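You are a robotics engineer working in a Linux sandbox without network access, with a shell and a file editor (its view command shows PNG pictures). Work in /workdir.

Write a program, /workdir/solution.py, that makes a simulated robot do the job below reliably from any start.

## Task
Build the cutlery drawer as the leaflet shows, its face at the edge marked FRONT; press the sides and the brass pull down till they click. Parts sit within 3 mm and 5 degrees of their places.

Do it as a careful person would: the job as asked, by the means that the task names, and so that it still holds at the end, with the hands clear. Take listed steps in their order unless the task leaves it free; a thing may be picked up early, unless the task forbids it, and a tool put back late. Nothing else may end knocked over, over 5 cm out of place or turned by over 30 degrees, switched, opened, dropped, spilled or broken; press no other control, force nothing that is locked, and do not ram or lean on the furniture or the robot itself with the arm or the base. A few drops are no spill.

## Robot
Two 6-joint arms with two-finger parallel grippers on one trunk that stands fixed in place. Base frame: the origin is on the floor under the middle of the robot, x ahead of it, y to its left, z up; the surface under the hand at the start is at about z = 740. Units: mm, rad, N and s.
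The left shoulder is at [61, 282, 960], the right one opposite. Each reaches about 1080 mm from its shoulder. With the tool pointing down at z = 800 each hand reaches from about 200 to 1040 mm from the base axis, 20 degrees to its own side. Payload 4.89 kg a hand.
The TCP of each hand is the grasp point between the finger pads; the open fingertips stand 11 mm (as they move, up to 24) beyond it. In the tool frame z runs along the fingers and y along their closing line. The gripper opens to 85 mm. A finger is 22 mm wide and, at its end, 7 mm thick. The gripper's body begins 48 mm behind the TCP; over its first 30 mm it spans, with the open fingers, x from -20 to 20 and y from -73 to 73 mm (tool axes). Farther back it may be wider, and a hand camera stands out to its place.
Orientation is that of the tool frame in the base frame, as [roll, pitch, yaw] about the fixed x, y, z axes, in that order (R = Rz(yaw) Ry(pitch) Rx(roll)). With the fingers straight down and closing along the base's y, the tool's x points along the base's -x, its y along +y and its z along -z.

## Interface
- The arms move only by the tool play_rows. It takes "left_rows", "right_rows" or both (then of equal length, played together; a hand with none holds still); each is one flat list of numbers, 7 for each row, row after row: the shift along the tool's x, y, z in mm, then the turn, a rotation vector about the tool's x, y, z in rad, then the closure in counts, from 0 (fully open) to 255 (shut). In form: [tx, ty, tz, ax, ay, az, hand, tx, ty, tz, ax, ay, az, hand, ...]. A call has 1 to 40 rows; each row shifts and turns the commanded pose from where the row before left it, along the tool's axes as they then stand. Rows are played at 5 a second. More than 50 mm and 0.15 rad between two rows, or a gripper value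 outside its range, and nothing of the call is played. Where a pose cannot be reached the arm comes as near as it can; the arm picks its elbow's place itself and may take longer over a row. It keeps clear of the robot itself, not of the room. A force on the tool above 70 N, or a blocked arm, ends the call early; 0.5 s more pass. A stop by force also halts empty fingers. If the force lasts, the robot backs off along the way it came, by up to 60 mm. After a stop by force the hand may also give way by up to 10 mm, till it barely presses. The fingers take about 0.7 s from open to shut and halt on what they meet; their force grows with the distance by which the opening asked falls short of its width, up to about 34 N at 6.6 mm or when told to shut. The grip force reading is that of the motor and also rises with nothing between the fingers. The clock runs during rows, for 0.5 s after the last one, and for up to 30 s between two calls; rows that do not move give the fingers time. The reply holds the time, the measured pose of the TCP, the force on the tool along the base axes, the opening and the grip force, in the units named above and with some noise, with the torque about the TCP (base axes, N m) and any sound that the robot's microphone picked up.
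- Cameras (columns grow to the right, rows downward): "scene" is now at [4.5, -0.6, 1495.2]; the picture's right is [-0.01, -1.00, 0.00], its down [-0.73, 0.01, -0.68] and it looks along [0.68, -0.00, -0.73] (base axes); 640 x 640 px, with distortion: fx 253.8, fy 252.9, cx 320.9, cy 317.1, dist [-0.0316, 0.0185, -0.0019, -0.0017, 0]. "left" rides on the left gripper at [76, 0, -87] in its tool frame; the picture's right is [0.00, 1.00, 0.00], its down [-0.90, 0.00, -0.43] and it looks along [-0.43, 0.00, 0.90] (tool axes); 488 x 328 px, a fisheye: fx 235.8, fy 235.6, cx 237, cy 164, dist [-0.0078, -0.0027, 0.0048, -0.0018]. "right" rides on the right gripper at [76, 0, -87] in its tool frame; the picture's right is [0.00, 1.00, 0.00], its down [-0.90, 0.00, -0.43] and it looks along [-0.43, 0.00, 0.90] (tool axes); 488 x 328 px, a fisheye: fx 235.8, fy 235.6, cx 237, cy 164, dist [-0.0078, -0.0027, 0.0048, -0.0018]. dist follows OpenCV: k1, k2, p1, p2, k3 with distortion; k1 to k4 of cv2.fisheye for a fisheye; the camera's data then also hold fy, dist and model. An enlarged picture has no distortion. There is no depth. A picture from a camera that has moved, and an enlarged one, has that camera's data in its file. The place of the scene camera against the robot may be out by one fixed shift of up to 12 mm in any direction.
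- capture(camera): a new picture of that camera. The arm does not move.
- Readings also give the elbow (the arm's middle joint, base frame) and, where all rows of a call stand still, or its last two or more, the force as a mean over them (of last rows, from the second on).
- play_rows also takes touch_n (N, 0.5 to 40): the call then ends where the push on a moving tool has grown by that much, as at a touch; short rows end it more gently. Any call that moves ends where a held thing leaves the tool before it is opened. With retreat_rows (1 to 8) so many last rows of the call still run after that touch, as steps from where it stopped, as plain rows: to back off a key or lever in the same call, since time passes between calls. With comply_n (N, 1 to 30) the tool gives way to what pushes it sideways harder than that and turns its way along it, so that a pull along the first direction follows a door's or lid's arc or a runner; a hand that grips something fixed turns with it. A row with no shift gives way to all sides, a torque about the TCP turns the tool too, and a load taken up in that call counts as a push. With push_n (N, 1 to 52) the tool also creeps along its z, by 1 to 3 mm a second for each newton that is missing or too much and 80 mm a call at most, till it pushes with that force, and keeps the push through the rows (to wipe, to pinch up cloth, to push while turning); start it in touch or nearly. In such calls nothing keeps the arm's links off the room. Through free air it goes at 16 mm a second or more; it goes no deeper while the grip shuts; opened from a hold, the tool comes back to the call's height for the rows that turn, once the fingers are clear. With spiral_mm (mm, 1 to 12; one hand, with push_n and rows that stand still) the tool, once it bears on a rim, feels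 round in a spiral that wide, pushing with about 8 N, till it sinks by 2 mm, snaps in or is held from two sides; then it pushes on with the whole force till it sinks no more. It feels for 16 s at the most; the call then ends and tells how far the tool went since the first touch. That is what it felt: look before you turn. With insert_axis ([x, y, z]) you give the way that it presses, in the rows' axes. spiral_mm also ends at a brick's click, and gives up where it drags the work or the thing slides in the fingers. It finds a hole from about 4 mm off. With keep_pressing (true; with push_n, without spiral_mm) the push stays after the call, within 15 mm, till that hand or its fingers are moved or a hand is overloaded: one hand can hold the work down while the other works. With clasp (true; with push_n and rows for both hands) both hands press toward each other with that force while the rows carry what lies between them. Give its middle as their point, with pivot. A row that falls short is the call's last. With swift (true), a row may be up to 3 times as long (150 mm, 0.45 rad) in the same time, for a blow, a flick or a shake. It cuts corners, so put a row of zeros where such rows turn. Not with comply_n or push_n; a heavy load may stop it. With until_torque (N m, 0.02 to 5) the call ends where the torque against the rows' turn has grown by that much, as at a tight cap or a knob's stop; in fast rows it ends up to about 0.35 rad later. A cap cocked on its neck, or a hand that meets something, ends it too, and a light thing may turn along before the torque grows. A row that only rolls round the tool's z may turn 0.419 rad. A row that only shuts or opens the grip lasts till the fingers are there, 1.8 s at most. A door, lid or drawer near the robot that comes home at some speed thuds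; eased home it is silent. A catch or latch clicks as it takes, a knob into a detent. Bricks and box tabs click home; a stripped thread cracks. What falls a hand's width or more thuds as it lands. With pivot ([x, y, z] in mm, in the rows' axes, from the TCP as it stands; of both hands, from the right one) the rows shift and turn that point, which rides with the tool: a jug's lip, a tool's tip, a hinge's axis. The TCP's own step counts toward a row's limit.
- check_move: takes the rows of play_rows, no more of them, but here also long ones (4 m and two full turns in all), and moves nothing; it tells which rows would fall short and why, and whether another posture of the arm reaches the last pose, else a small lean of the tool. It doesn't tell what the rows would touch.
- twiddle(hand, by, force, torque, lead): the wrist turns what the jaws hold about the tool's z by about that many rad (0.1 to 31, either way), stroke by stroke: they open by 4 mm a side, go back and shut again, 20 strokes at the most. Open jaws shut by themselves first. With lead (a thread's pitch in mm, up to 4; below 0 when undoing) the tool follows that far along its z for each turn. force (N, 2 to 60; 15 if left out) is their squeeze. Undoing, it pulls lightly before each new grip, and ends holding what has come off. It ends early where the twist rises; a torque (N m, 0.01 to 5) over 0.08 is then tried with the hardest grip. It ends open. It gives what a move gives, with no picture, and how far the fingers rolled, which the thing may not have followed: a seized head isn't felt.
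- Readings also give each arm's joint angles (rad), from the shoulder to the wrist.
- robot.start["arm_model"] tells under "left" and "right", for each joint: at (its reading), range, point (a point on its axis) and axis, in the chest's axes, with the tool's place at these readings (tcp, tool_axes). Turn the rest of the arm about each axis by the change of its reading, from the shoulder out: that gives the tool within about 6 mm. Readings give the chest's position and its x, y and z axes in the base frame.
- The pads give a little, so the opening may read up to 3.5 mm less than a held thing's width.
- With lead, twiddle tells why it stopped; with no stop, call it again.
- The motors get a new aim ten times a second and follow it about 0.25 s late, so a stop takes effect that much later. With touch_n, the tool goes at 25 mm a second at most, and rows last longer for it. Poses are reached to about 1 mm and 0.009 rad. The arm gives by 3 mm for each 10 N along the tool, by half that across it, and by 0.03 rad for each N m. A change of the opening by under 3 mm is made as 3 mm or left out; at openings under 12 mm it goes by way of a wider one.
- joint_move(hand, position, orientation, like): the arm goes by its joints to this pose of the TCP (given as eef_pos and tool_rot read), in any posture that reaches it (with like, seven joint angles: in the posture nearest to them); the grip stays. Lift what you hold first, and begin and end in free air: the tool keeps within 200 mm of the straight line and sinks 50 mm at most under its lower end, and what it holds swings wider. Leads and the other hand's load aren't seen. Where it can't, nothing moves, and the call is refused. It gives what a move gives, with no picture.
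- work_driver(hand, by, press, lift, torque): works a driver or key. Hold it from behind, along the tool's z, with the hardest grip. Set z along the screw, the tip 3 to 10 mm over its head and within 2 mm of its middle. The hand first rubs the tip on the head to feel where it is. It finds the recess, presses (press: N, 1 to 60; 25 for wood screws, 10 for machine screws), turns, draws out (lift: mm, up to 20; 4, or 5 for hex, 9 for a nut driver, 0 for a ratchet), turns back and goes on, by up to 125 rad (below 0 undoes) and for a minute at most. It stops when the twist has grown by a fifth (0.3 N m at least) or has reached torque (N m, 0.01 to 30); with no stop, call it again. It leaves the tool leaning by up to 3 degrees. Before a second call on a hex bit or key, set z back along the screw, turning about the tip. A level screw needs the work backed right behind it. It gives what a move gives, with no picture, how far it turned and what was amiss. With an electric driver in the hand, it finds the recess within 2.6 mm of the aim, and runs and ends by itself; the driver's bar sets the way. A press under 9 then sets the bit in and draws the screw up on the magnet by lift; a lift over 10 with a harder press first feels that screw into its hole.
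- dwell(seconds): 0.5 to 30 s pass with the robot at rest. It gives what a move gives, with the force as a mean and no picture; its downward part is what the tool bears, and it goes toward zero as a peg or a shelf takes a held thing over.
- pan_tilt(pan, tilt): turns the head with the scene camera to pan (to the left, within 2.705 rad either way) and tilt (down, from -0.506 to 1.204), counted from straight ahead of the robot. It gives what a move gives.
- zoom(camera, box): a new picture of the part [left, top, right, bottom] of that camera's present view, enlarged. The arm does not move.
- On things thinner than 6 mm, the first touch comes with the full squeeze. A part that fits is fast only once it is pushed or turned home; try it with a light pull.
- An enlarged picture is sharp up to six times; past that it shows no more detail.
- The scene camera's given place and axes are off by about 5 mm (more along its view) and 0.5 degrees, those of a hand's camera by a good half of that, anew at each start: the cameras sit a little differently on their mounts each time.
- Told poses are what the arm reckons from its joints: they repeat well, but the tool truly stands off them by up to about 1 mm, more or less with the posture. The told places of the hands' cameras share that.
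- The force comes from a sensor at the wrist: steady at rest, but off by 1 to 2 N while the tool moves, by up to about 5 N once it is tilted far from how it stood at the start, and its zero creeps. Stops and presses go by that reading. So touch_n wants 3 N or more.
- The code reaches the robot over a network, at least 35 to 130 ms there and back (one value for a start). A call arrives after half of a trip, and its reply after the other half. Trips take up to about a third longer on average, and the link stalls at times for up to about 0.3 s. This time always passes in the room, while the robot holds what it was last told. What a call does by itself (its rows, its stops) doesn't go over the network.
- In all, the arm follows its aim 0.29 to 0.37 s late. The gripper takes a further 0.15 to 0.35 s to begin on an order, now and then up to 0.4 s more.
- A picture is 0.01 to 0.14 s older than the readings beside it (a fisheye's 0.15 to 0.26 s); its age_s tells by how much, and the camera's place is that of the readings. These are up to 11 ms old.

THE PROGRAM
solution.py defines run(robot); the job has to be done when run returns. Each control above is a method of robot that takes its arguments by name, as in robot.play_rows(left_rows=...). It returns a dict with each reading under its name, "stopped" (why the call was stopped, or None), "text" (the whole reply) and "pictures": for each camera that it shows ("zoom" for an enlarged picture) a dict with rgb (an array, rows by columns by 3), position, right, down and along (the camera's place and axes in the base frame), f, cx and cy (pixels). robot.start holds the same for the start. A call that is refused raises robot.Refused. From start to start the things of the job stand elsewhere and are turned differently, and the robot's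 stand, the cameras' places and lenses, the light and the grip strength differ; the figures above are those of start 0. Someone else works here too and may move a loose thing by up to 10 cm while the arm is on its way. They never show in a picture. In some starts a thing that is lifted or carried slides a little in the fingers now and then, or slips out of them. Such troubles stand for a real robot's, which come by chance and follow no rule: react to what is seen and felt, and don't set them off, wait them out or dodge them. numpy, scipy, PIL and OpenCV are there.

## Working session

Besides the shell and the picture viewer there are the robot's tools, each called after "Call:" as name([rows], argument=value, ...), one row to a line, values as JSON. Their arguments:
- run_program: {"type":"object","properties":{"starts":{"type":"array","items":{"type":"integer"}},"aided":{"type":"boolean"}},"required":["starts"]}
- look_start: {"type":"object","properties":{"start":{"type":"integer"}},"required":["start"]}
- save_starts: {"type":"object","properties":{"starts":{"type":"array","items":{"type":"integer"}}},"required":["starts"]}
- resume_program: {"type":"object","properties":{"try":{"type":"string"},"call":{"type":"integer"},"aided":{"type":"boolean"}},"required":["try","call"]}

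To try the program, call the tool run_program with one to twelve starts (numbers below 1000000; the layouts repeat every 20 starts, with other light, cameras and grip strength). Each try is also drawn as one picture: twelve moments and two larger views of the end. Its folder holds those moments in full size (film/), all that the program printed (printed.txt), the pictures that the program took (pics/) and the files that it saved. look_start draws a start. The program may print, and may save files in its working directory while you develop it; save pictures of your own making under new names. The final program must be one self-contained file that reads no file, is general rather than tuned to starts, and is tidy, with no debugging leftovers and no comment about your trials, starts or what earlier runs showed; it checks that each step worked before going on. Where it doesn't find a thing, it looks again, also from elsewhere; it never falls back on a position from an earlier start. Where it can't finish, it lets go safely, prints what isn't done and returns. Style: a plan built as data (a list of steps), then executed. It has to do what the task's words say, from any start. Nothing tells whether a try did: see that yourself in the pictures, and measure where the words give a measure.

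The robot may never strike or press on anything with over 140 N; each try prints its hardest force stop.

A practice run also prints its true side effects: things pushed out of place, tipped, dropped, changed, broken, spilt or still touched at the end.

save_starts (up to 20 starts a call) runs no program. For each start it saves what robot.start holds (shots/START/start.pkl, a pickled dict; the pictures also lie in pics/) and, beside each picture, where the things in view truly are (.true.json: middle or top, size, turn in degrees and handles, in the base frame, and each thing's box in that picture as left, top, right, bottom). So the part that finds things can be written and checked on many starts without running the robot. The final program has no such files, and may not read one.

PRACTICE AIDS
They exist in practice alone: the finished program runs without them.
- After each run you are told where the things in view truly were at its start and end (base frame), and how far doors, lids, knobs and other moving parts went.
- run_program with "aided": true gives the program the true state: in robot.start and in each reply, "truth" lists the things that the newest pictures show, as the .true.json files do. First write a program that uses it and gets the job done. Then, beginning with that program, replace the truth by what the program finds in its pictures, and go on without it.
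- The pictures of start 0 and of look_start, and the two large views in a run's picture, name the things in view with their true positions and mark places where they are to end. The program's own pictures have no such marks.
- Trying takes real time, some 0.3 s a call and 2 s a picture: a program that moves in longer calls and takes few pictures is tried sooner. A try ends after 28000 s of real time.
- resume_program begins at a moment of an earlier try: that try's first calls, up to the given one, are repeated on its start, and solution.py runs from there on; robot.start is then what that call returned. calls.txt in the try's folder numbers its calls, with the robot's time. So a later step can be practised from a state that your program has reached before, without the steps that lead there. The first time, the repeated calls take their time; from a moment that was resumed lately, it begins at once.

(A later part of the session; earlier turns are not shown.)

View /workdir/pics/v.png

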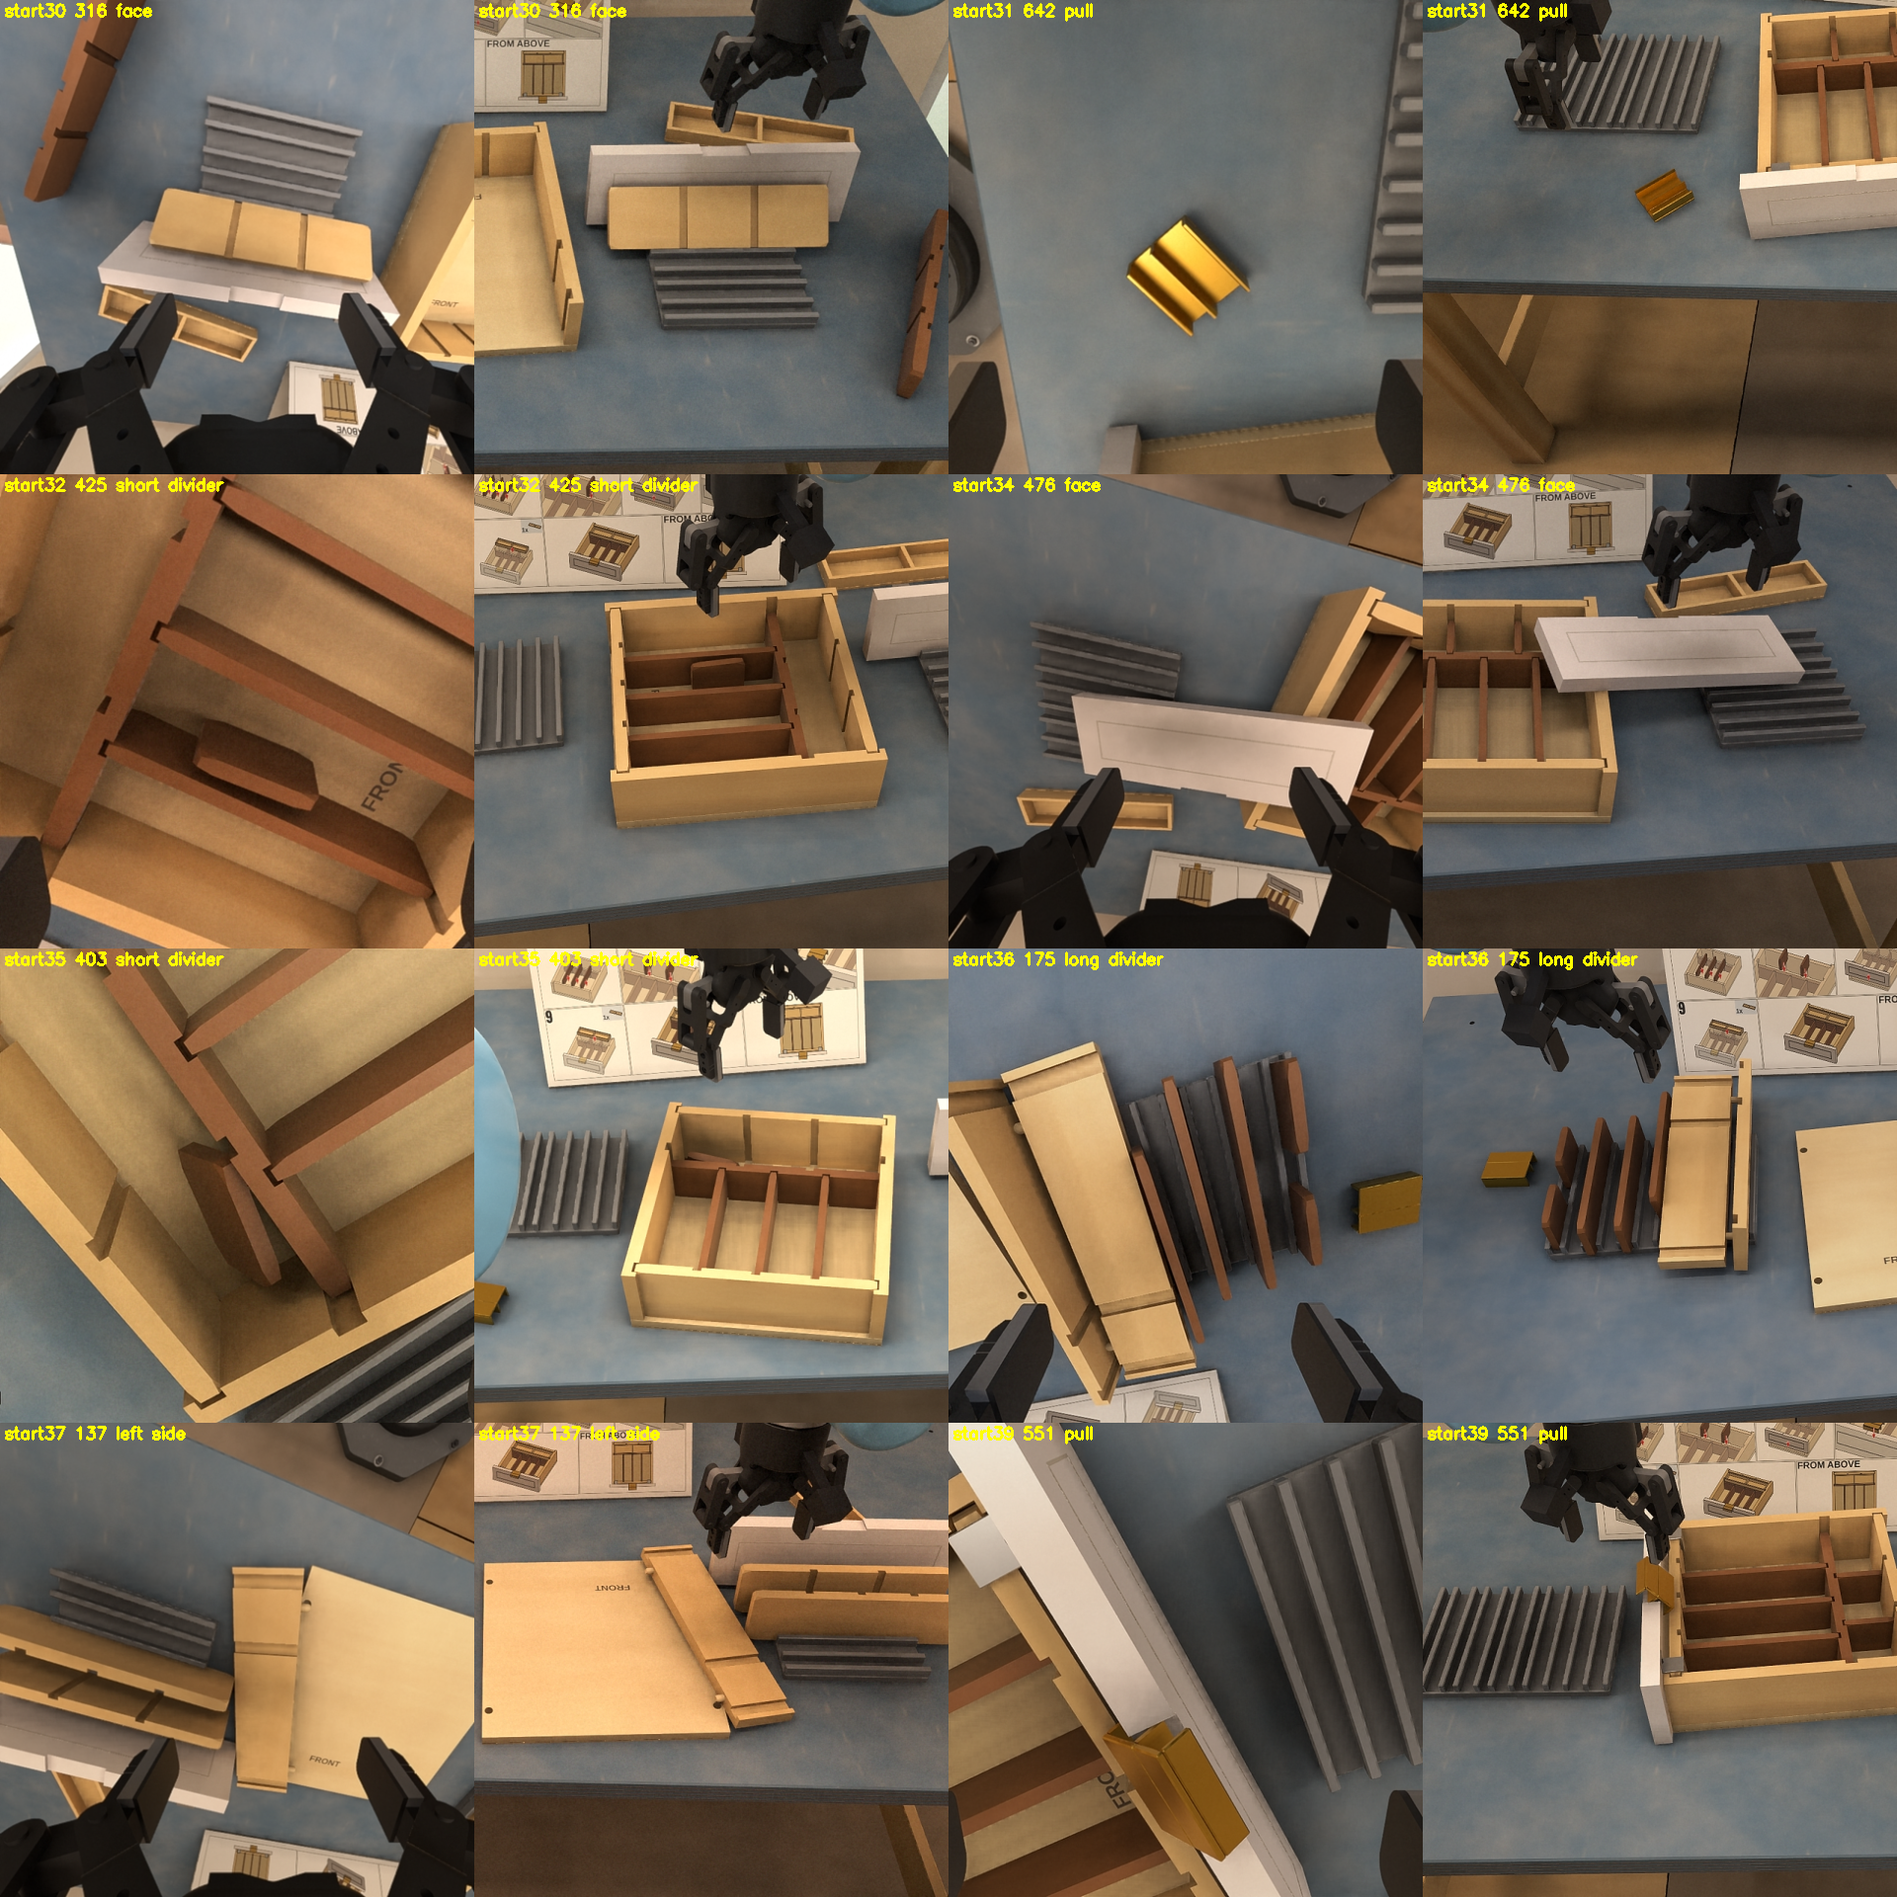

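```bash
cd /workdir; for r in runs/02[1-7]_* runs/03[12]_*; do [ -f $r/log.txt ] || continue; awk -v r=${r##*/} '/^\[/{ctx=$4" "$5; split($2,a,"#"); c0=a[2]} /^transfer/{ctx=ctx" T"} /^   (part|rim)/{n++} /^\[.*(insert|pick|set_down|hand_over)/{n=0} /left the tool/{call=$2; row=$8} /SETBACK.*slipped/{printf "%s %s %s | ctx %s meas %d dcall %s row %s", r,$3,$4,ctx,n,(call?call-c0:"-"),row; call=0; row=""; w=1} w&&/^   at /{sub("err.*",""); printf " %s\n",$0; w=0} END{if(w)print ""}' $r/log.txt; done | sed -E 's/ +/ /g' | cut -c1-170
```

```text
021_start101 cross divider | ctx set_down right meas 0 dcall 1 row 7 at [ 614.03 -265.73 747.68] up [0. 1. 0.] 
021_start101 pull slipped | ctx insert left meas 0 dcall 1 row 4 at [790.2 593.1 747.82] up [-0.01 0. 1. ] 
021_start110 long divider | ctx pick long meas 0 dcall 9 row 8 at [714.29 346.6 771.65] up [-0. 0.05 1. ] 
022_start120 right side | ctx insert left meas 0 dcall 1 row 13 at [702.35 -93.99 794.75] up [ 0.02 -0.04 1. ] 
022_start128 face slipped | ctx insert right meas 0 dcall 1 row 5 at [ 903.02 -370.86 788.14] up [-0. -0. 1.] 
022_start132 cross divider | ctx insert right meas 0 dcall -191 row held at [ 747.22 -689.79 746.46] up [ 0. 1. -0.] 
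022_start132 till slipped | ctx insert right meas 0 dcall 1 row 4 at [ 883.2 -399.63 751.1 ] up [ 0. -0. 1.] 
022_start132 till slipped | ctx insert right meas 0 dcall 1 row 6 at [ 881.49 -397.62 750.85] up [-0. -0. 1.] 
022_start133 right side | ctx insert right meas 0 dcall 1 row 12 at [768.74 84.32 794.97] up [0.01 0.02 1. ] 
022_start133 right side | ctx insert right meas 0 dcall 2 row 7 at [785.18 122.86 756.2 ] up [ 0.03 -0.98 -0.17] 
022_start135 right side | ctx insert left meas 0 dcall 3 row 5 at [ 707. -163.37 755.55] up [-0.02 -0.99 -0.14] 
022_start135 right side | ctx set_down right meas 0 dcall 1 row 9
023_start120 cross divider | ctx insert left meas 0 dcall 1 row 5 at [620.4 429.99 744.79] up [-0. -1. 0.01] 
023_start133 right side | ctx pick right meas 0 dcall 11 row 4 at [852.3 176.32 784.5 ] up [0. 0. 1.] 
023_start133 short divider | ctx insert left meas 4 dcall 21 row 7 at [669.82 40.55 775.65] up [-0. 0. 1.] 
023_start135 till slipped | ctx insert right meas 0 dcall 1 row 6 at [ 980.41 -413.83 750.9 ] up [ 0. -0. 1.] 
023_start135 till slipped | ctx insert right meas 0 dcall 1 row 4 at [ 985.87 -416.09 750.44] up [ 0. -0. 1.] 
023_start142 cross divider | ctx insert right meas 0 dcall -212 row held at [ 532.61 -355.04 744.92] up [ 0. -1. -0.01] 
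023_start142 face slipped | ctx insert right meas 0 dcall 1 row 12 at [ 562.41 -376.9 763.02] up [ 0.14 0.99 -0.07] 
023_start159 left side | ctx insert left meas 0 dcall 1 row 18 at [800.9 -2.73 788.41] up [ 0. -0.01 1. ] 
023_start159 right side | ctx insert left meas 0 dcall 1 row 12 at [523.82 126.43 756.76] up [ 0.07 1. -0.06] 
026_start165 back slipped | ctx pick back meas 0 dcall 9 row 7 at [ 719.34 -345.05 785.22] up [0. 0.01 1. ] 
026_start165 long divider | ctx insert left meas 0 dcall 1 row 7 at [746.41 230.69 764.59] up [-0. 1. 0.02] 
026_start179 long divider | ctx insert left meas 0 dcall 1 row 5 at [712.33 311.63 773.51] up [-0. 0.07 1. ] 
027_start183 back slipped | ctx pick back meas 0 dcall 9 row 6 at [ 821.04 -394.58 785.29] up [0. 0.01 1. ] 
027_start183 back slipped | ctx pick back meas 0 dcall 9 row 8 at [ 820.73 -394.1 785.31] up [-0. 0.01 1. ] 
027_start183 face slipped | ctx insert right meas 21 dcall 86 row 2 at [720.6 173.7 764.19] up [-0.11 0.99 0. ] 
027_start183 face slipped | ctx insert right meas 1 dcall 7 row 6 at [711.64 116.79 803.27] up [-0.29 -0.94 0.2 ] 
027_start184 cross divider | ctx set_down right meas 0 dcall -85 row held at [ 765.68 -662.76 762.46] up [ 0. -0. 1.] 
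027_start184 long divider | ctx insert left meas 0 dcall -291 row held at [843.87 138.57 766.39] up [0. 1. 0.02] 
027_start184 face slipped | ctx insert right meas 0 dcall -461 row held at [ 988.53 -116.69 862.36] up [ 0.03 -0.51 0.86] 
027_start189 cross divider | ctx set_down left meas 0 dcall 1 row 5 at [674.38 72.83 773.89] up [-0. 0. -1.] 
027_start189 right side | ctx insert left meas 0 dcall -130 row held at [666.69 -55.24 791.32] up [-0.04 -0.01 1. ] 
031_start203 long divider | ctx insert left meas 0 dcall 1 row 7 at [848.32 222.93 770.42] up [-0.01 1. 0.01] 
```

```bash
cd /workdir && ls && cat dev/final.sh && wc -l src/*
```

```text
__pycache__
data
dev
log.txt
pics
runs
shots
solution.py
src
start0
#!/bin/bash
cd /workdir; cat src/[0-9]*.py | grep -v '^ *log(' | sed -e :a -e '/^\n*$/{$d;N;ba' -e '}' > solution.py; python3 -m py_compile solution.py
    22 src/00_head.py
   169 src/10_geometry.py
   139 src/20_shapes.py
   275 src/30_pictures.py
   243 src/40_search.py
   227 src/50_arm.py
   160 src/60_world.py
   433 src/70_planning.py
   114 src/75_cell.py
   431 src/80_survey.py
   306 src/85_skills.py
    33 src/90_plan.py
   190 src/95_run.py
  2742 total
```

```bash
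cd /workdir && cp -r src /tmp/src_before_c14 && bash dev/final.sh && wc -l solution.py && awk 'length>100' solution.py | head; grep -n "log(\|K6\|open(\|pickle" solution.py | head; sed -n 1,200p solution.py
```

```text
2730 solution.py
442:        red, green, blue = cv2.split(np.log(self.smooth + 6))
"""Build the cutlery drawer of the leaflet with two arms.

The parts are found by fitting their edges to the cameras' pictures.  Every grasp and every
way is planned against box models of the parts and of the gripper.  Lengths are in mm, angles
in rad, and a pose is a 4 x 4 matrix in the robot's base frame.
"""
import copy
import itertools
from dataclasses import dataclass, replace
from functools import cached_property, lru_cache

import cv2
import numpy as np
from scipy.spatial.transform import Rotation

HANDS = ("left", "right")


class Setback(Exception):
    """Something did not go as planned; the step may be tried again."""


# ---------------------------------------------------------------------------------------------
# Poses and boxes
# ---------------------------------------------------------------------------------------------

X, Y, Z = np.eye(3)


def unit(v):
    return v / np.maximum(np.linalg.norm(v, axis=-1, keepdims=True), 1e-9)


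def make_pose(place=(0, 0, 0), turn=(0, 0, 0)):
    """The pose with this origin and this rotation vector."""
    pose = np.eye(4)
    pose[:3, :3] = cv2.Rodrigues(np.array(turn, float))[0]
    pose[:3, 3] = place
    return pose


def shift(x=0.0, y=0.0, z=0.0):
    pose = np.eye(4)
    pose[:3, 3] = x, y, z
    return pose


def spin(axis, angle):
    return make_pose(turn=np.asarray(axis) * angle)


def inverse(pose):
    out = np.eye(4)
    out[:3, :3] = pose[:3, :3].T
    out[:3, 3] = -pose[:3, :3].T @ pose[:3, 3]
    return out


def carry(pose, points):
    """Points of a pose's own frame, in the frame that the pose is given in."""
    return np.asarray(points) @ pose[:3, :3].T + pose[:3, 3]


def rotation_vector(pose):
    return Rotation.from_matrix(pose[:3, :3]).as_rotvec()


def difference(pose, reference):
    """Shift and turn that lead from the reference to the pose, in the reference's axes."""
    step = inverse(reference) @ pose
    return np.r_[step[:3, 3], rotation_vector(step)]


def heading(pose):
    return np.arctan2(pose[1, 0], pose[0, 0])


def wrap(angle):
    return (angle + np.pi) % (2 * np.pi) - np.pi


def moved_to(pose, place):
    out = pose.copy()
    out[:3, 3] = place
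    return out


def level(pose):
    """The pose without its tilt."""
    return shift(*pose[:3, 3]) @ spin(Z, heading(pose))


def within(region, points):
    """Which points lie over the rectangle, given by its least and its greatest x and y."""
    return np.all((points[..., :2] > region[0]) & (points[..., :2] < region[1]), -1)


class Boxes:
    """A set of oriented boxes."""

    CORNERS = np.array(list(itertools.product((-1.0, 1.0), repeat=3)))

    def __init__(self, centres=(), axes=(), halves=()):
        self.centres = np.reshape(centres, (-1, 3))
        self.axes = np.reshape(axes, (-1, 3, 3))
        self.halves = np.reshape(halves, (-1, 3))

    @classmethod
    def spans(cls, *spans):
        """Boxes given as (x0, x1, y0, y1, z0, z1)."""
        ends = np.array(spans, float).reshape(-1, 3, 2)
        return cls(ends.mean(2), np.tile(np.eye(3), (len(ends), 1, 1)), np.ptp(ends, axis=2) / 2)

    @classmethod
    def bars(cls, starts, ends, widths, depths, side=X):
        """Boxes that run from the starts to the ends; their depth lies toward the side."""
        starts, ends = np.array(starts, float), np.array(ends, float)
        along = unit(ends - starts)
        across = unit(np.cross(along, side))
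        halves = np.broadcast_arrays(np.linalg.norm(ends - starts, axis=1), widths, depths)
        return cls((starts + ends) / 2, np.stack([along, across, np.cross(along, across)], 2),
                   np.transpose(halves) / 2)

    def __len__(self):
        return len(self.centres)

    def __add__(self, other):
        return Boxes(np.r_[self.centres, other.centres], np.r_[self.axes, other.axes],
                     np.r_[self.halves, other.halves])

    def __getitem__(self, which):
        return Boxes(self.centres[which], self.axes[which], self.halves[which])

    def at(self, pose):
        return Boxes(carry(pose, self.centres), pose[:3, :3] @ self.axes, self.halves)

    def grown(self, margin):
        return Boxes(self.centres, self.axes, np.maximum(self.halves + margin, 0.01))

    def corners(self):
        local = self.CORNERS * self.halves[:, None]
        return self.centres[:, None] + local @ self.axes.transpose(0, 2, 1)

    def extents(self):
        """Half sizes along the axes of the frame."""
        return (np.abs(self.axes) @ self.halves[..., None])[..., 0]

    def lowest(self):
        return (self.centres - self.extents())[:, 2].min()

    def gap(self, other, enough=40.0):
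        """A lower bound on the distance to the other boxes; negative where they overlap."""
        apart = (np.abs(self.centres[:, None] - other.centres)
                 - self.extents()[:, None] - other.extents()).max(2)
        i, j = np.nonzero(apart < enough)
        if not len(i):
            return enough
        a, b = self.axes[i].transpose(0, 2, 1), other.axes[j].transpose(0, 2, 1)
        crossed = unit(np.cross(a[:, :, None], b[:, None]).reshape(-1, 9, 3))
        lines = np.concatenate([a, b, crossed], 1)
        gaps = (np.abs(lines @ (self.centres[i] - other.centres[j])[..., None])
                - np.abs(lines @ self.axes[i]) @ self.halves[i][..., None]
                - np.abs(lines @ other.axes[j]) @ other.halves[j][..., None])[..., 0]
        gaps[np.linalg.norm(lines, axis=2) < 0.5] = -np.inf
        return min(gaps.max(1).min(), enough)

    def contain(self, points):
        """Which of the points lie inside a box."""
        local = ((points[:, None] - self.centres)[:, :, None] @ self.axes)[:, :, 0]
        return (np.abs(local) < self.halves).all(2).any(1)

    def depths(self, eye, rays):
        """How far each ray, a unit vector from the eye, goes till it meets a box."""
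        depths = np.full(len(rays), np.inf)
        offsets = self.centres - eye
        misses = (offsets ** 2).sum(1) - np.maximum(rays @ offsets.T, 0) ** 2
        i, j = np.nonzero(misses < (self.halves ** 2).sum(1))
        start = -(offsets[:, None] @ self.axes)[:, 0][j]
        ways = (rays[i, None] @ self.axes[j])[:, 0]
        ways[np.abs(ways) < 1e-9] = 1e-9
        first, second = (-self.halves[j] - start) / ways, (self.halves[j] - start) / ways
        enters, leaves = np.minimum(first, second).max(1), np.maximum(first, second).min(1)
        met = (enters < leaves) & (enters > 0)
        np.minimum.at(depths, i[met], enters[met])
        return depths

    def hide(self, eye, points):
        """Which of the points the boxes hide from the eye."""
        return self.depths(eye, unit(points - eye)) < np.linalg.norm(points - eye, axis=1)


# ---------------------------------------------------------------------------------------------
# The parts.  Each has x along its length, y across it and z up, about its middle.
# ---------------------------------------------------------------------------------------------

HALF_TURN = {"x": spin(X, np.pi), "y": spin(Y, np.pi), "z": spin(Z, np.pi)}


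@dataclass
class Edges:
```

Call:
run_program(starts=[220,221,222,223,224,225,226,227,228,229])

```text
start 220: the program ran to its end; ended at 801 s after 492 calls; force stops 0; side effects: none; picture: runs/034_start220/film.png
truly, at the start (base frame, mm): drawer bottom middle [842.0, 29.0, 746.0], turned -90.0 degrees; inner front middle [725.0, -295.0, 784.0], turned -90.0 degrees; drawer back middle [770.0, -295.0, 784.0], turned -90.0 degrees; cross divider middle [620.0, -49.0, 762.0], turned 67.0 degrees; long divider middle [815.0, 310.0, 772.0], turned 0.0 degrees; long divider middle [815.0, 348.0, 772.0], turned 0.0 degrees; long divider middle [815.0, 386.0, 772.0], turned 0.0 degrees; short divider middle [769.0, 424.0, 772.0], turned 0.0 degrees; short divider middle [861.0, 424.0, 772.0], turned 0.0 degrees; drawer face middle [832.0, -295.0, 797.0], turned -90.0 degrees; top till middle [1065.0, -342.0, 751.0], turned -63.0 degrees; left drawer side middle [815.0, 269.0, 779.0], turned -90.0 degrees; right drawer side middle [815.0, 225.0, 779.0], turned -90.0 degrees; edge pull middle [960.0, 338.0, 748.0], turned 96.0 degrees
truly, at the end (base frame, mm): drawer bottom middle [717.0, 16.0, 746.0], turned -101.0 degrees; inner front middle [596.0, 39.0, 786.0], turned -101.0 degrees; drawer back middle [838.0, -8.0, 786.0], turned -101.0 degrees; cross divider middle [774.0, 5.0, 774.0], turned -101.0 degrees; long divider middle [696.0, 79.0, 774.0], turned -11.0 degrees; long divider middle [673.0, -35.0, 774.0], turned -11.0 degrees; long divider middle [685.0, 22.0, 774.0], turned -11.0 degrees; short divider middle [813.0, 37.0, 774.0], turned -11.0 degrees; short divider middle [799.0, -39.0, 774.0], turned -11.0 degrees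; drawer face middle [586.0, 41.0, 790.0], turned -101.0 degrees; top till middle [802.0, -2.0, 808.0], turned -101.0 degrees; left drawer side middle [740.0, 136.0, 782.0], turned -101.0 degrees; right drawer side middle [693.0, -105.0, 782.0], turned -101.0 degrees; edge pull middle [565.0, 45.0, 830.0], turned -101.0 degrees

start 221: the program ran to its end; ended at 930 s after 546 calls; force stops 0; side effects: none; picture: runs/034_start221/film.png
truly, at the start (base frame, mm): drawer bottom middle [852.0, 54.0, 746.0], turned 90.0 degrees; inner front middle [775.0, -245.0, 784.0], turned -90.0 degrees; drawer back middle [820.0, -245.0, 784.0], turned -90.0 degrees; cross divider middle [660.0, -167.0, 762.0], turned -74.0 degrees; long divider middle [865.0, 360.0, 772.0], turned 0.0 degrees; long divider middle [865.0, 398.0, 772.0], turned 0.0 degrees; long divider middle [865.0, 436.0, 772.0], turned 0.0 degrees; short divider middle [819.0, 474.0, 772.0], turned 0.0 degrees; short divider middle [911.0, 474.0, 772.0], turned 0.0 degrees; drawer face middle [882.0, -245.0, 797.0], turned -90.0 degrees; top till middle [1107.0, -232.0, 751.0], turned 157.0 degrees; left drawer side middle [865.0, 319.0, 779.0], turned -90.0 degrees; right drawer side middle [865.0, 275.0, 779.0], turned -90.0 degrees; edge pull middle [1070.0, 344.0, 748.0], turned -2.0 degrees
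truly, at the end (base frame, mm): drawer bottom middle [738.0, 51.0, 746.0], turned 89.0 degrees; inner front middle [861.0, 48.0, 786.0], turned 89.0 degrees; drawer back middle [615.0, 54.0, 786.0], turned 89.0 degrees; cross divider middle [680.0, 52.0, 774.0], turned 89.0 degrees; long divider middle [769.0, -8.0, 774.0], turned -2.0 degrees; long divider middle [771.0, 50.0, 774.0], turned -1.0 degrees; long divider middle [772.0, 108.0, 774.0], turned -2.0 degrees; short divider middle [646.0, 14.0, 774.0], turned -1.0 degrees; short divider middle [649.0, 92.0, 774.0], turned -2.0 degrees; drawer face middle [871.0, 47.0, 790.0], turned 89.0 degrees; top till middle [650.0, 54.0, 808.0], turned -92.0 degrees; left drawer side middle [735.0, -72.0, 782.0], turned 89.0 degrees; right drawer side middle [741.0, 174.0, 782.0], turned 89.0 degrees; edge pull middle [892.0, 47.0, 829.0], turned 89.0 degrees

start 222: the program ran to its end; ended at 919 s after 539 calls; force stops 0; side effects: none; picture: runs/034_start222/film.png
truly, at the start (base frame, mm): drawer bottom middle [630.0, -107.0, 746.0], turned -8.0 degrees; inner front middle [675.0, -445.0, 784.0], turned -90.0 degrees; drawer back middle [720.0, -445.0, 784.0], turned -90.0 degrees; cross divider middle [546.0, -435.0, 762.0], turned 107.0 degrees; long divider middle [765.0, 160.0, 772.0], turned 0.0 degrees; long divider middle [765.0, 198.0, 772.0], turned 0.0 degrees; long divider middle [765.0, 236.0, 772.0], turned 0.0 degrees; short divider middle [719.0, 274.0, 772.0], turned 0.0 degrees; short divider middle [811.0, 274.0, 772.0], turned 0.0 degrees; drawer face middle [782.0, -445.0, 797.0], turned -90.0 degrees; top till middle [1009.0, -401.0, 751.0], turned -19.0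 degrees; left drawer side middle [765.0, 119.0, 779.0], turned -90.0 degrees; right drawer side middle [765.0, 75.0, 779.0], turned -90.0 degrees; edge pull middle [863.0, -85.0, 748.0], turned -108.0 degrees
truly, at the end (base frame, mm): drawer bottom middle [630.0, -106.0, 746.0], turned -8.0 degrees; inner front middle [613.0, -229.0, 786.0], turned -8.0 degrees; drawer back middle [648.0, 16.0, 786.0], turned -8.0 degrees; cross divider middle [639.0, -49.0, 774.0], turned -8.0 degrees; long divider middle [568.0, -131.0, 774.0], turned -98.0 degrees; long divider middle [626.0, -139.0, 774.0], turned -98.0 degrees; long divider middle [683.0, -148.0, 774.0], turned -98.0 degrees; short divider middle [605.0, -11.0, 774.0], turned -99.0 degrees; short divider middle [682.0, -22.0, 774.0], turned -98.0 degrees; drawer face middle [611.0, -239.0, 790.0], turned -8.0 degrees; top till middle [643.0, -21.0, 808.0], turned -8.0 degrees; left drawer side middle [509.0, -89.0, 782.0], turned -8.0 degrees; right drawer side middle [752.0, -124.0, 782.0], turned -8.0 degrees; edge pull middle [608.0, -260.0, 829.0], turned -8.0 degrees

start 223: the program ran to its end; ended at 1004 s after 566 calls; force stops 0; side effects: none; picture: runs/034_start223/film.png
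truly, at the start (base frame, mm): drawer bottom middle [888.0, -49.0, 746.0], turned 178.0 degrees; inner front middle [775.0, -395.0, 784.0], turned -90.0 degrees; drawer back middle [820.0, -395.0, 784.0], turned -90.0 degrees; cross divider middle [667.0, -134.0, 762.0], turned -117.0 degrees; long divider middle [865.0, 210.0, 772.0], turned 0.0 degrees; long divider middle [865.0, 248.0, 772.0], turned 0.0 degrees; long divider middle [865.0, 286.0, 772.0], turned 0.0 degrees; short divider middle [819.0, 324.0, 772.0], turned 0.0 degrees; short divider middle [911.0, 324.0, 772.0], turned 0.0 degrees; drawer face middle [882.0, -395.0, 797.0], turned -90.0 degrees; top till middle [1106.0, -342.0, 751.0], turned 36.0 degrees; left drawer side middle [865.0, 169.0, 779.0], turned -90.0 degrees; right drawer side middle [865.0, 125.0, 779.0], turned -90.0 degrees; edge pull middle [861.0, 440.0, 748.0], turned -165.0 degrees
truly, at the end (base frame, mm): drawer bottom middle [740.0, -86.0, 746.0], turned -178.0 degrees; inner front middle [736.0, 37.0, 786.0], turned -178.0 degrees; drawer back middle [744.0, -209.0, 786.0], turned -178.0 degrees; cross divider middle [742.0, -144.0, 774.0], turned -178.0 degrees; long divider middle [797.0, -52.0, 774.0], turned -88.0 degrees; long divider middle [739.0, -53.0, 774.0], turned -88.0 degrees; long divider middle [682.0, -55.0, 774.0], turned -88.0 degrees; short divider middle [704.0, -178.0, 774.0], turned -88.0 degrees; short divider middle [782.0, -175.0, 774.0], turned -89.0 degrees; drawer face middle [737.0, 48.0, 790.0], turned -178.0 degrees; top till middle [742.0, -174.0, 808.0], turned 2.0 degrees; left drawer side middle [863.0, -83.0, 782.0], turned -178.0 degrees; right drawer side middle [617.0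, -90.0, 782.0], turned -178.0 degrees; edge pull middle [736.0, 69.0, 829.0], turned -178.0 degrees

start 224: the program ran to its end; ended at 984 s after 554 calls; force stops 0; side effects: none; picture: runs/034_start224/film.png
truly, at the start (base frame, mm): drawer bottom middle [834.0, -102.0, 746.0], turned -92.0 degrees; inner front middle [775.0, -445.0, 784.0], turned -90.0 degrees; drawer back middle [820.0, -445.0, 784.0], turned -90.0 degrees; cross divider middle [864.0, -257.0, 762.0], turned -4.0 degrees; long divider middle [865.0, 160.0, 772.0], turned 0.0 degrees; long divider middle [865.0, 198.0, 772.0], turned 0.0 degrees; long divider middle [865.0, 236.0, 772.0], turned 0.0 degrees; short divider middle [819.0, 274.0, 772.0], turned 0.0 degrees; short divider middle [911.0, 274.0, 772.0], turned 0.0 degrees; drawer face middle [936.0, -435.0, 787.0], turned 93.0 degrees; top till middle [1025.0, -521.0, 751.0], turned -87.0 degrees; left drawer side middle [865.0, 119.0, 779.0], turned -90.0 degrees; right drawer side middle [865.0, 75.0, 779.0], turned -90.0 degrees; edge pull middle [873.0, 357.0, 748.0], turned 84.0 degrees
truly, at the end (base frame, mm): drawer bottom middle [731.0, -99.0, 746.0], turned -91.0 degrees; inner front middle [607.0, -97.0, 786.0], turned -91.0 degrees; drawer back middle [853.0, -100.0, 786.0], turned -91.0 degrees; cross divider middle [789.0, -100.0, 774.0], turned -91.0 degrees; long divider middle [699.0, -41.0, 774.0], turned -1.0 degrees; long divider middle [699.0, -99.0, 774.0], turned -1.0 degrees; long divider middle [697.0, -156.0, 774.0], turned -1.0 degrees; short divider middle [821.0, -61.0, 774.0], turned -1.0 degrees; short divider middle [821.0, -139.0, 774.0], turned 0.0 degrees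; drawer face middle [597.0, -97.0, 790.0], turned -91.0 degrees; top till middle [818.0, -100.0, 808.0], turned -90.0 degrees; left drawer side middle [732.0, 24.0, 782.0], turned -91.0 degrees; right drawer side middle [729.0, -222.0, 782.0], turned -91.0 degrees; edge pull middle [576.0, -96.0, 829.0], turned -91.0 degrees

start 225: the program ran to its end; ended at 975 s after 557 calls; force stops 0; side effects: none; picture: runs/034_start225/film.png
truly, at the start (base frame, mm): drawer bottom middle [804.0, -21.0, 746.0], turned -87.0 degrees; inner front middle [675.0, -345.0, 784.0], turned -90.0 degrees; drawer back middle [720.0, -345.0, 784.0], turned -90.0 degrees; cross divider middle [535.0, -127.0, 762.0], turned 87.0 degrees; long divider middle [765.0, 260.0, 772.0], turned 0.0 degrees; long divider middle [765.0, 298.0, 772.0], turned 0.0 degrees; long divider middle [765.0, 336.0, 772.0], turned 0.0 degrees; short divider middle [719.0, 374.0, 772.0], turned 0.0 degrees; short divider middle [811.0, 374.0, 772.0], turned 0.0 degrees; drawer face middle [782.0, -345.0, 797.0], turned -90.0 degrees; top till middle [935.0, -387.0, 751.0], turned 158.0 degrees; left drawer side middle [765.0, 219.0, 779.0], turned -90.0 degrees; right drawer side middle [765.0, 175.0, 779.0], turned -90.0 degrees; edge pull middle [956.0, 201.0, 748.0], turned 111.0 degrees
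truly, at the end (base frame, mm): drawer bottom middle [704.0, -47.0, 746.0], turned -93.0 degrees; inner front middle [581.0, -41.0, 786.0], turned -93.0 degrees; drawer back middle [827.0, -53.0, 786.0], turned -93.0 degrees; cross divider middle [762.0, -49.0, 774.0], turned -93.0 degrees; long divider middle [675.0, 13.0, 774.0], turned -3.0 degrees; long divider middle [672.0, -45.0, 774.0], turned -3.0 degrees; long divider middle [669.0, -103.0, 774.0], turned -3.0 degrees; short divider middle [797.0, -12.0, 774.0], turned -3.0 degrees; short divider middle [793.0, -90.0, 774.0], turned -3.0 degrees; drawer face middle [571.0, -39.0, 790.0], turned -93.0 degrees; top till middle [792.0, -52.0, 808.0], turned -93.0 degrees; left drawer side middle [710.0, 76.0, 782.0], turned -93.0 degrees; right drawer side middle [698.0, -170.0, 782.0], turned -93.0 degrees; edge pull middle [550.0, -38.0, 829.0], turned -93.0 degrees

start 226: the program ran to its end; ended at 918 s after 525 calls; force stops 0; side effects: none; picture: runs/034_start226/film.png
truly, at the start (base frame, mm): drawer bottom middle [772.0, -73.0, 746.0], turned -83.0 degrees; inner front middle [675.0, -395.0, 784.0], turned -90.0 degrees; drawer back middle [720.0, -395.0, 784.0], turned -90.0 degrees; cross divider middle [616.0, -174.0, 772.0], turned -145.0 degrees; long divider middle [765.0, 210.0, 772.0], turned 0.0 degrees; long divider middle [765.0, 248.0, 772.0], turned 0.0 degrees; long divider middle [765.0, 286.0, 772.0], turned 0.0 degrees; short divider middle [719.0, 324.0, 772.0], turned 0.0 degrees; short divider middle [811.0, 324.0, 772.0], turned 0.0 degrees; drawer face middle [782.0, -395.0, 797.0], turned -90.0 degrees; top till middle [941.0, -440.0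, 751.0], turned -94.0 degrees; left drawer side middle [765.0, 169.0, 779.0], turned -90.0 degrees; right drawer side middle [765.0, 125.0, 779.0], turned -90.0 degrees; edge pull middle [1011.0, 216.0, 748.0], turned 98.0 degrees
truly, at the end (base frame, mm): drawer bottom middle [690.0, -92.0, 746.0], turned -81.0 degrees; inner front middle [569.0, -112.0, 786.0], turned -81.0 degrees; drawer back middle [812.0, -72.0, 786.0], turned -81.0 degrees; cross divider middle [748.0, -83.0, 774.0], turned -81.0 degrees; long divider middle [649.0, -40.0, 774.0], turned 9.0 degrees; long divider middle [668.0, -155.0, 774.0], turned 9.0 degrees; long divider middle [659.0, -98.0, 774.0], turned 9.0 degrees; short divider middle [774.0, -39.0, 774.0], turned 10.0 degrees; short divider middle [786.0, -116.0, 774.0], turned 9.0 degrees; drawer face middle [559.0, -113.0, 790.0], turned -81.0 degrees; top till middle [777.0, -78.0, 808.0], turned -81.0 degrees; left drawer side middle [670.0, 29.0, 782.0], turned -81.0 degrees; right drawer side middle [710.0, -214.0, 782.0], turned -81.0 degrees; edge pull middle [539.0, -116.0, 830.0], turned -81.0 degrees

start 227: the program ran to its end; ended at 917 s after 554 calls; force stops 0; side effects: none; picture: runs/034_start227/film.png
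truly, at the start (base frame, mm): drawer bottom middle [609.0, 91.0, 746.0], turned -90.0 degrees; inner front middle [625.0, -245.0, 784.0], turned -90.0 degrees; drawer back middle [670.0, -245.0, 784.0], turned -90.0 degrees; cross divider middle [599.0, -78.0, 762.0], turned -169.0 degrees; long divider middle [715.0, 360.0, 772.0], turned 0.0 degrees; long divider middle [715.0, 398.0, 772.0], turned 0.0 degrees; long divider middle [715.0, 436.0, 772.0], turned 0.0 degrees; short divider middle [669.0, 474.0, 772.0], turned 0.0 degrees; short divider middle [761.0, 474.0, 772.0], turned 0.0 degrees; drawer face middle [732.0, -245.0, 797.0], turned -90.0 degrees; top till middle [832.0, -288.0, 751.0], turned 90.0 degrees; left drawer side middle [715.0, 319.0, 779.0], turned -90.0 degrees; right drawer side middle [715.0, 275.0, 779.0], turned -90.0 degrees; edge pull middle [838.0, 11.0, 748.0], turned 152.0 degrees
truly, at the end (base frame, mm): drawer bottom middle [625.0, 72.0, 746.0], turned -91.0 degrees; inner front middle [501.0, 74.0, 786.0], turned -91.0 degrees; drawer back middle [748.0, 71.0, 786.0], turned -91.0 degrees; cross divider middle [683.0, 72.0, 774.0], turned -91.0 degrees; long divider middle [593.0, 131.0, 774.0], turned -1.0 degrees; long divider middle [591.0, 15.0, 774.0], turned -1.0 degrees; long divider middle [593.0, 73.0, 774.0], turned -1.0 degrees; short divider middle [716.0, 110.0, 774.0], turned -1.0 degrees; short divider middle [715.0, 32.0, 774.0], turned -1.0 degrees; drawer face middle [491.0, 75.0, 790.0], turned -91.0 degrees; top till middle [712.0, 70.0, 808.0], turned 89.0 degrees; left drawer side middle [626.0, 195.0, 782.0], turned -91.0 degrees; right drawer side middle [623.0, -51.0, 782.0], turned -91.0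 degrees; edge pull middle [471.0, 75.0, 830.0], turned -91.0 degrees

start 228: the program ran to its end; ended at 1153 s after 643 calls; force stops 0; side effects: none; picture: runs/034_start228/film.png
truly, at the start (base frame, mm): drawer bottom middle [694.0, -77.0, 746.0], turned 99.0 degrees; inner front middle [725.0, -395.0, 784.0], turned -90.0 degrees; drawer back middle [770.0, -395.0, 784.0], turned -90.0 degrees; cross divider middle [726.0, -234.0, 762.0], turned -179.0 degrees; long divider middle [815.0, 210.0, 772.0], turned 0.0 degrees; long divider middle [815.0, 248.0, 772.0], turned 0.0 degrees; long divider middle [815.0, 286.0, 772.0], turned 0.0 degrees; short divider middle [769.0, 324.0, 772.0], turned 0.0 degrees; short divider middle [861.0, 324.0, 772.0], turned 0.0 degrees; drawer face middle [898.0, -395.0, 787.0], turned 87.0 degrees; top till middle [1068.0, -407.0, 751.0], turned 96.0 degrees; left drawer side middle [815.0, 169.0, 779.0], turned -90.0 degrees; right drawer side middle [815.0, 125.0, 779.0], turned -90.0 degrees; edge pull middle [920.0, -75.0, 748.0], turned -153.0 degrees
truly, at the end (base frame, mm): drawer bottom middle [719.0, -96.0, 746.0], turned 96.0 degrees; inner front middle [842.0, -82.0, 786.0], turned 96.0 degrees; drawer back middle [597.0, -110.0, 786.0], turned 96.0 degrees; cross divider middle [662.0, -102.0, 774.0], turned 96.0 degrees; long divider middle [759.0, -150.0, 774.0], turned 6.0 degrees; long divider middle [751.0, -92.0, 774.0], turned 6.0 degrees; long divider middle [746.0, -35.0, 774.0], turned 6.0 degrees; short divider middle [625.0, -68.0, 774.0], turned 7.0 degrees; short divider middle [634.0, -145.0, 774.0], turned 7.0 degrees; drawer face middle [853.0, -81.0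, 790.0], turned 96.0 degrees; top till middle [633.0, -105.0, 808.0], turned 96.0 degrees; left drawer side middle [733.0, -218.0, 782.0], turned 96.0 degrees; right drawer side middle [706.0, 27.0, 782.0], turned 97.0 degrees; edge pull middle [874.0, -79.0, 829.0], turned 96.0 degrees

start 229: the program ran to its end; ended at 2375 s after 915 calls; force stops 0; side effects: none; picture: runs/034_start229/film.png
truly, at the start (base frame, mm): drawer bottom middle [689.0, 104.0, 746.0], turned -94.0 degrees; inner front middle [625.0, -245.0, 784.0], turned -90.0 degrees; drawer back middle [670.0, -245.0, 784.0], turned -90.0 degrees; cross divider middle [692.0, 50.0, 774.0], turned 167.0 degrees; long divider middle [715.0, 360.0, 772.0], turned 0.0 degrees; long divider middle [715.0, 398.0, 772.0], turned 0.0 degrees; long divider middle [715.0, 436.0, 772.0], turned 0.0 degrees; short divider middle [669.0, 474.0, 772.0], turned 0.0 degrees; short divider middle [761.0, 474.0, 772.0], turned 0.0 degrees; drawer face middle [732.0, -245.0, 797.0], turned -90.0 degrees; top till middle [891.0, -258.0, 751.0], turned -109.0 degrees; left drawer side middle [715.0, 319.0, 779.0], turned -90.0 degrees; right drawer side middle [715.0, 275.0, 779.0], turned -90.0 degrees; edge pull middle [1008.0, 349.0, 748.0], turned 148.0 degrees
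truly, at the end (base frame, mm): drawer bottom middle [666.0, 69.0, 746.0], turned -89.0 degrees; inner front middle [543.0, 67.0, 786.0], turned -89.0 degrees; drawer back middle [789.0, 71.0, 786.0], turned -89.0 degrees; cross divider middle [724.0, 70.0, 774.0], turned -89.0 degrees; long divider middle [633.0, 126.0, 774.0], turned 1.0 degrees; long divider middle [634.0, 68.0, 774.0], turned 1.0 degrees; long divider middle [634.0, 10.0, 774.0], turned 1.0 degrees; short divider middle [757.0, 109.0, 774.0], turned 1.0 degrees; short divider middle [756.0, 32.0, 774.0], turned 1.0 degrees; drawer face middle [532.0, 67.0, 790.0], turned -89.0 degrees; top till middle [891.0, -258.0, 751.0], turned -109.0 degrees; left drawer side middle [665.0, 192.0, 782.0], turned -89.0 degrees; right drawer side middle [668.0, -54.0, 782.0], turned -89.0 degrees; edge pull middle [538.0, 313.0, 748.0], turned 132.0 degrees
Given up: the right hand fell short of its goal. Not done: building in the pull, building in the till, making sure of the catches.
```

```bash
cd /workdir && ls runs/034_start229 | head; cat runs/034_start229/printed.txt; wc -l runs/034_start229/calls.txt; for s in 220 221 222 223 224 225 226 227 228; do echo "== $s"; cat runs/034_start$s/printed.txt; done
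```

```text
calls.txt
film
film.png
pics
printed.txt
solution.py
Given up: the right hand fell short of its goal. Not done: building in the pull, building in the till, making sure of the catches.
915 runs/034_start229/calls.txt
== 220
== 221
== 222
== 223
== 224
== 225
== 226
== 227
== 228
```

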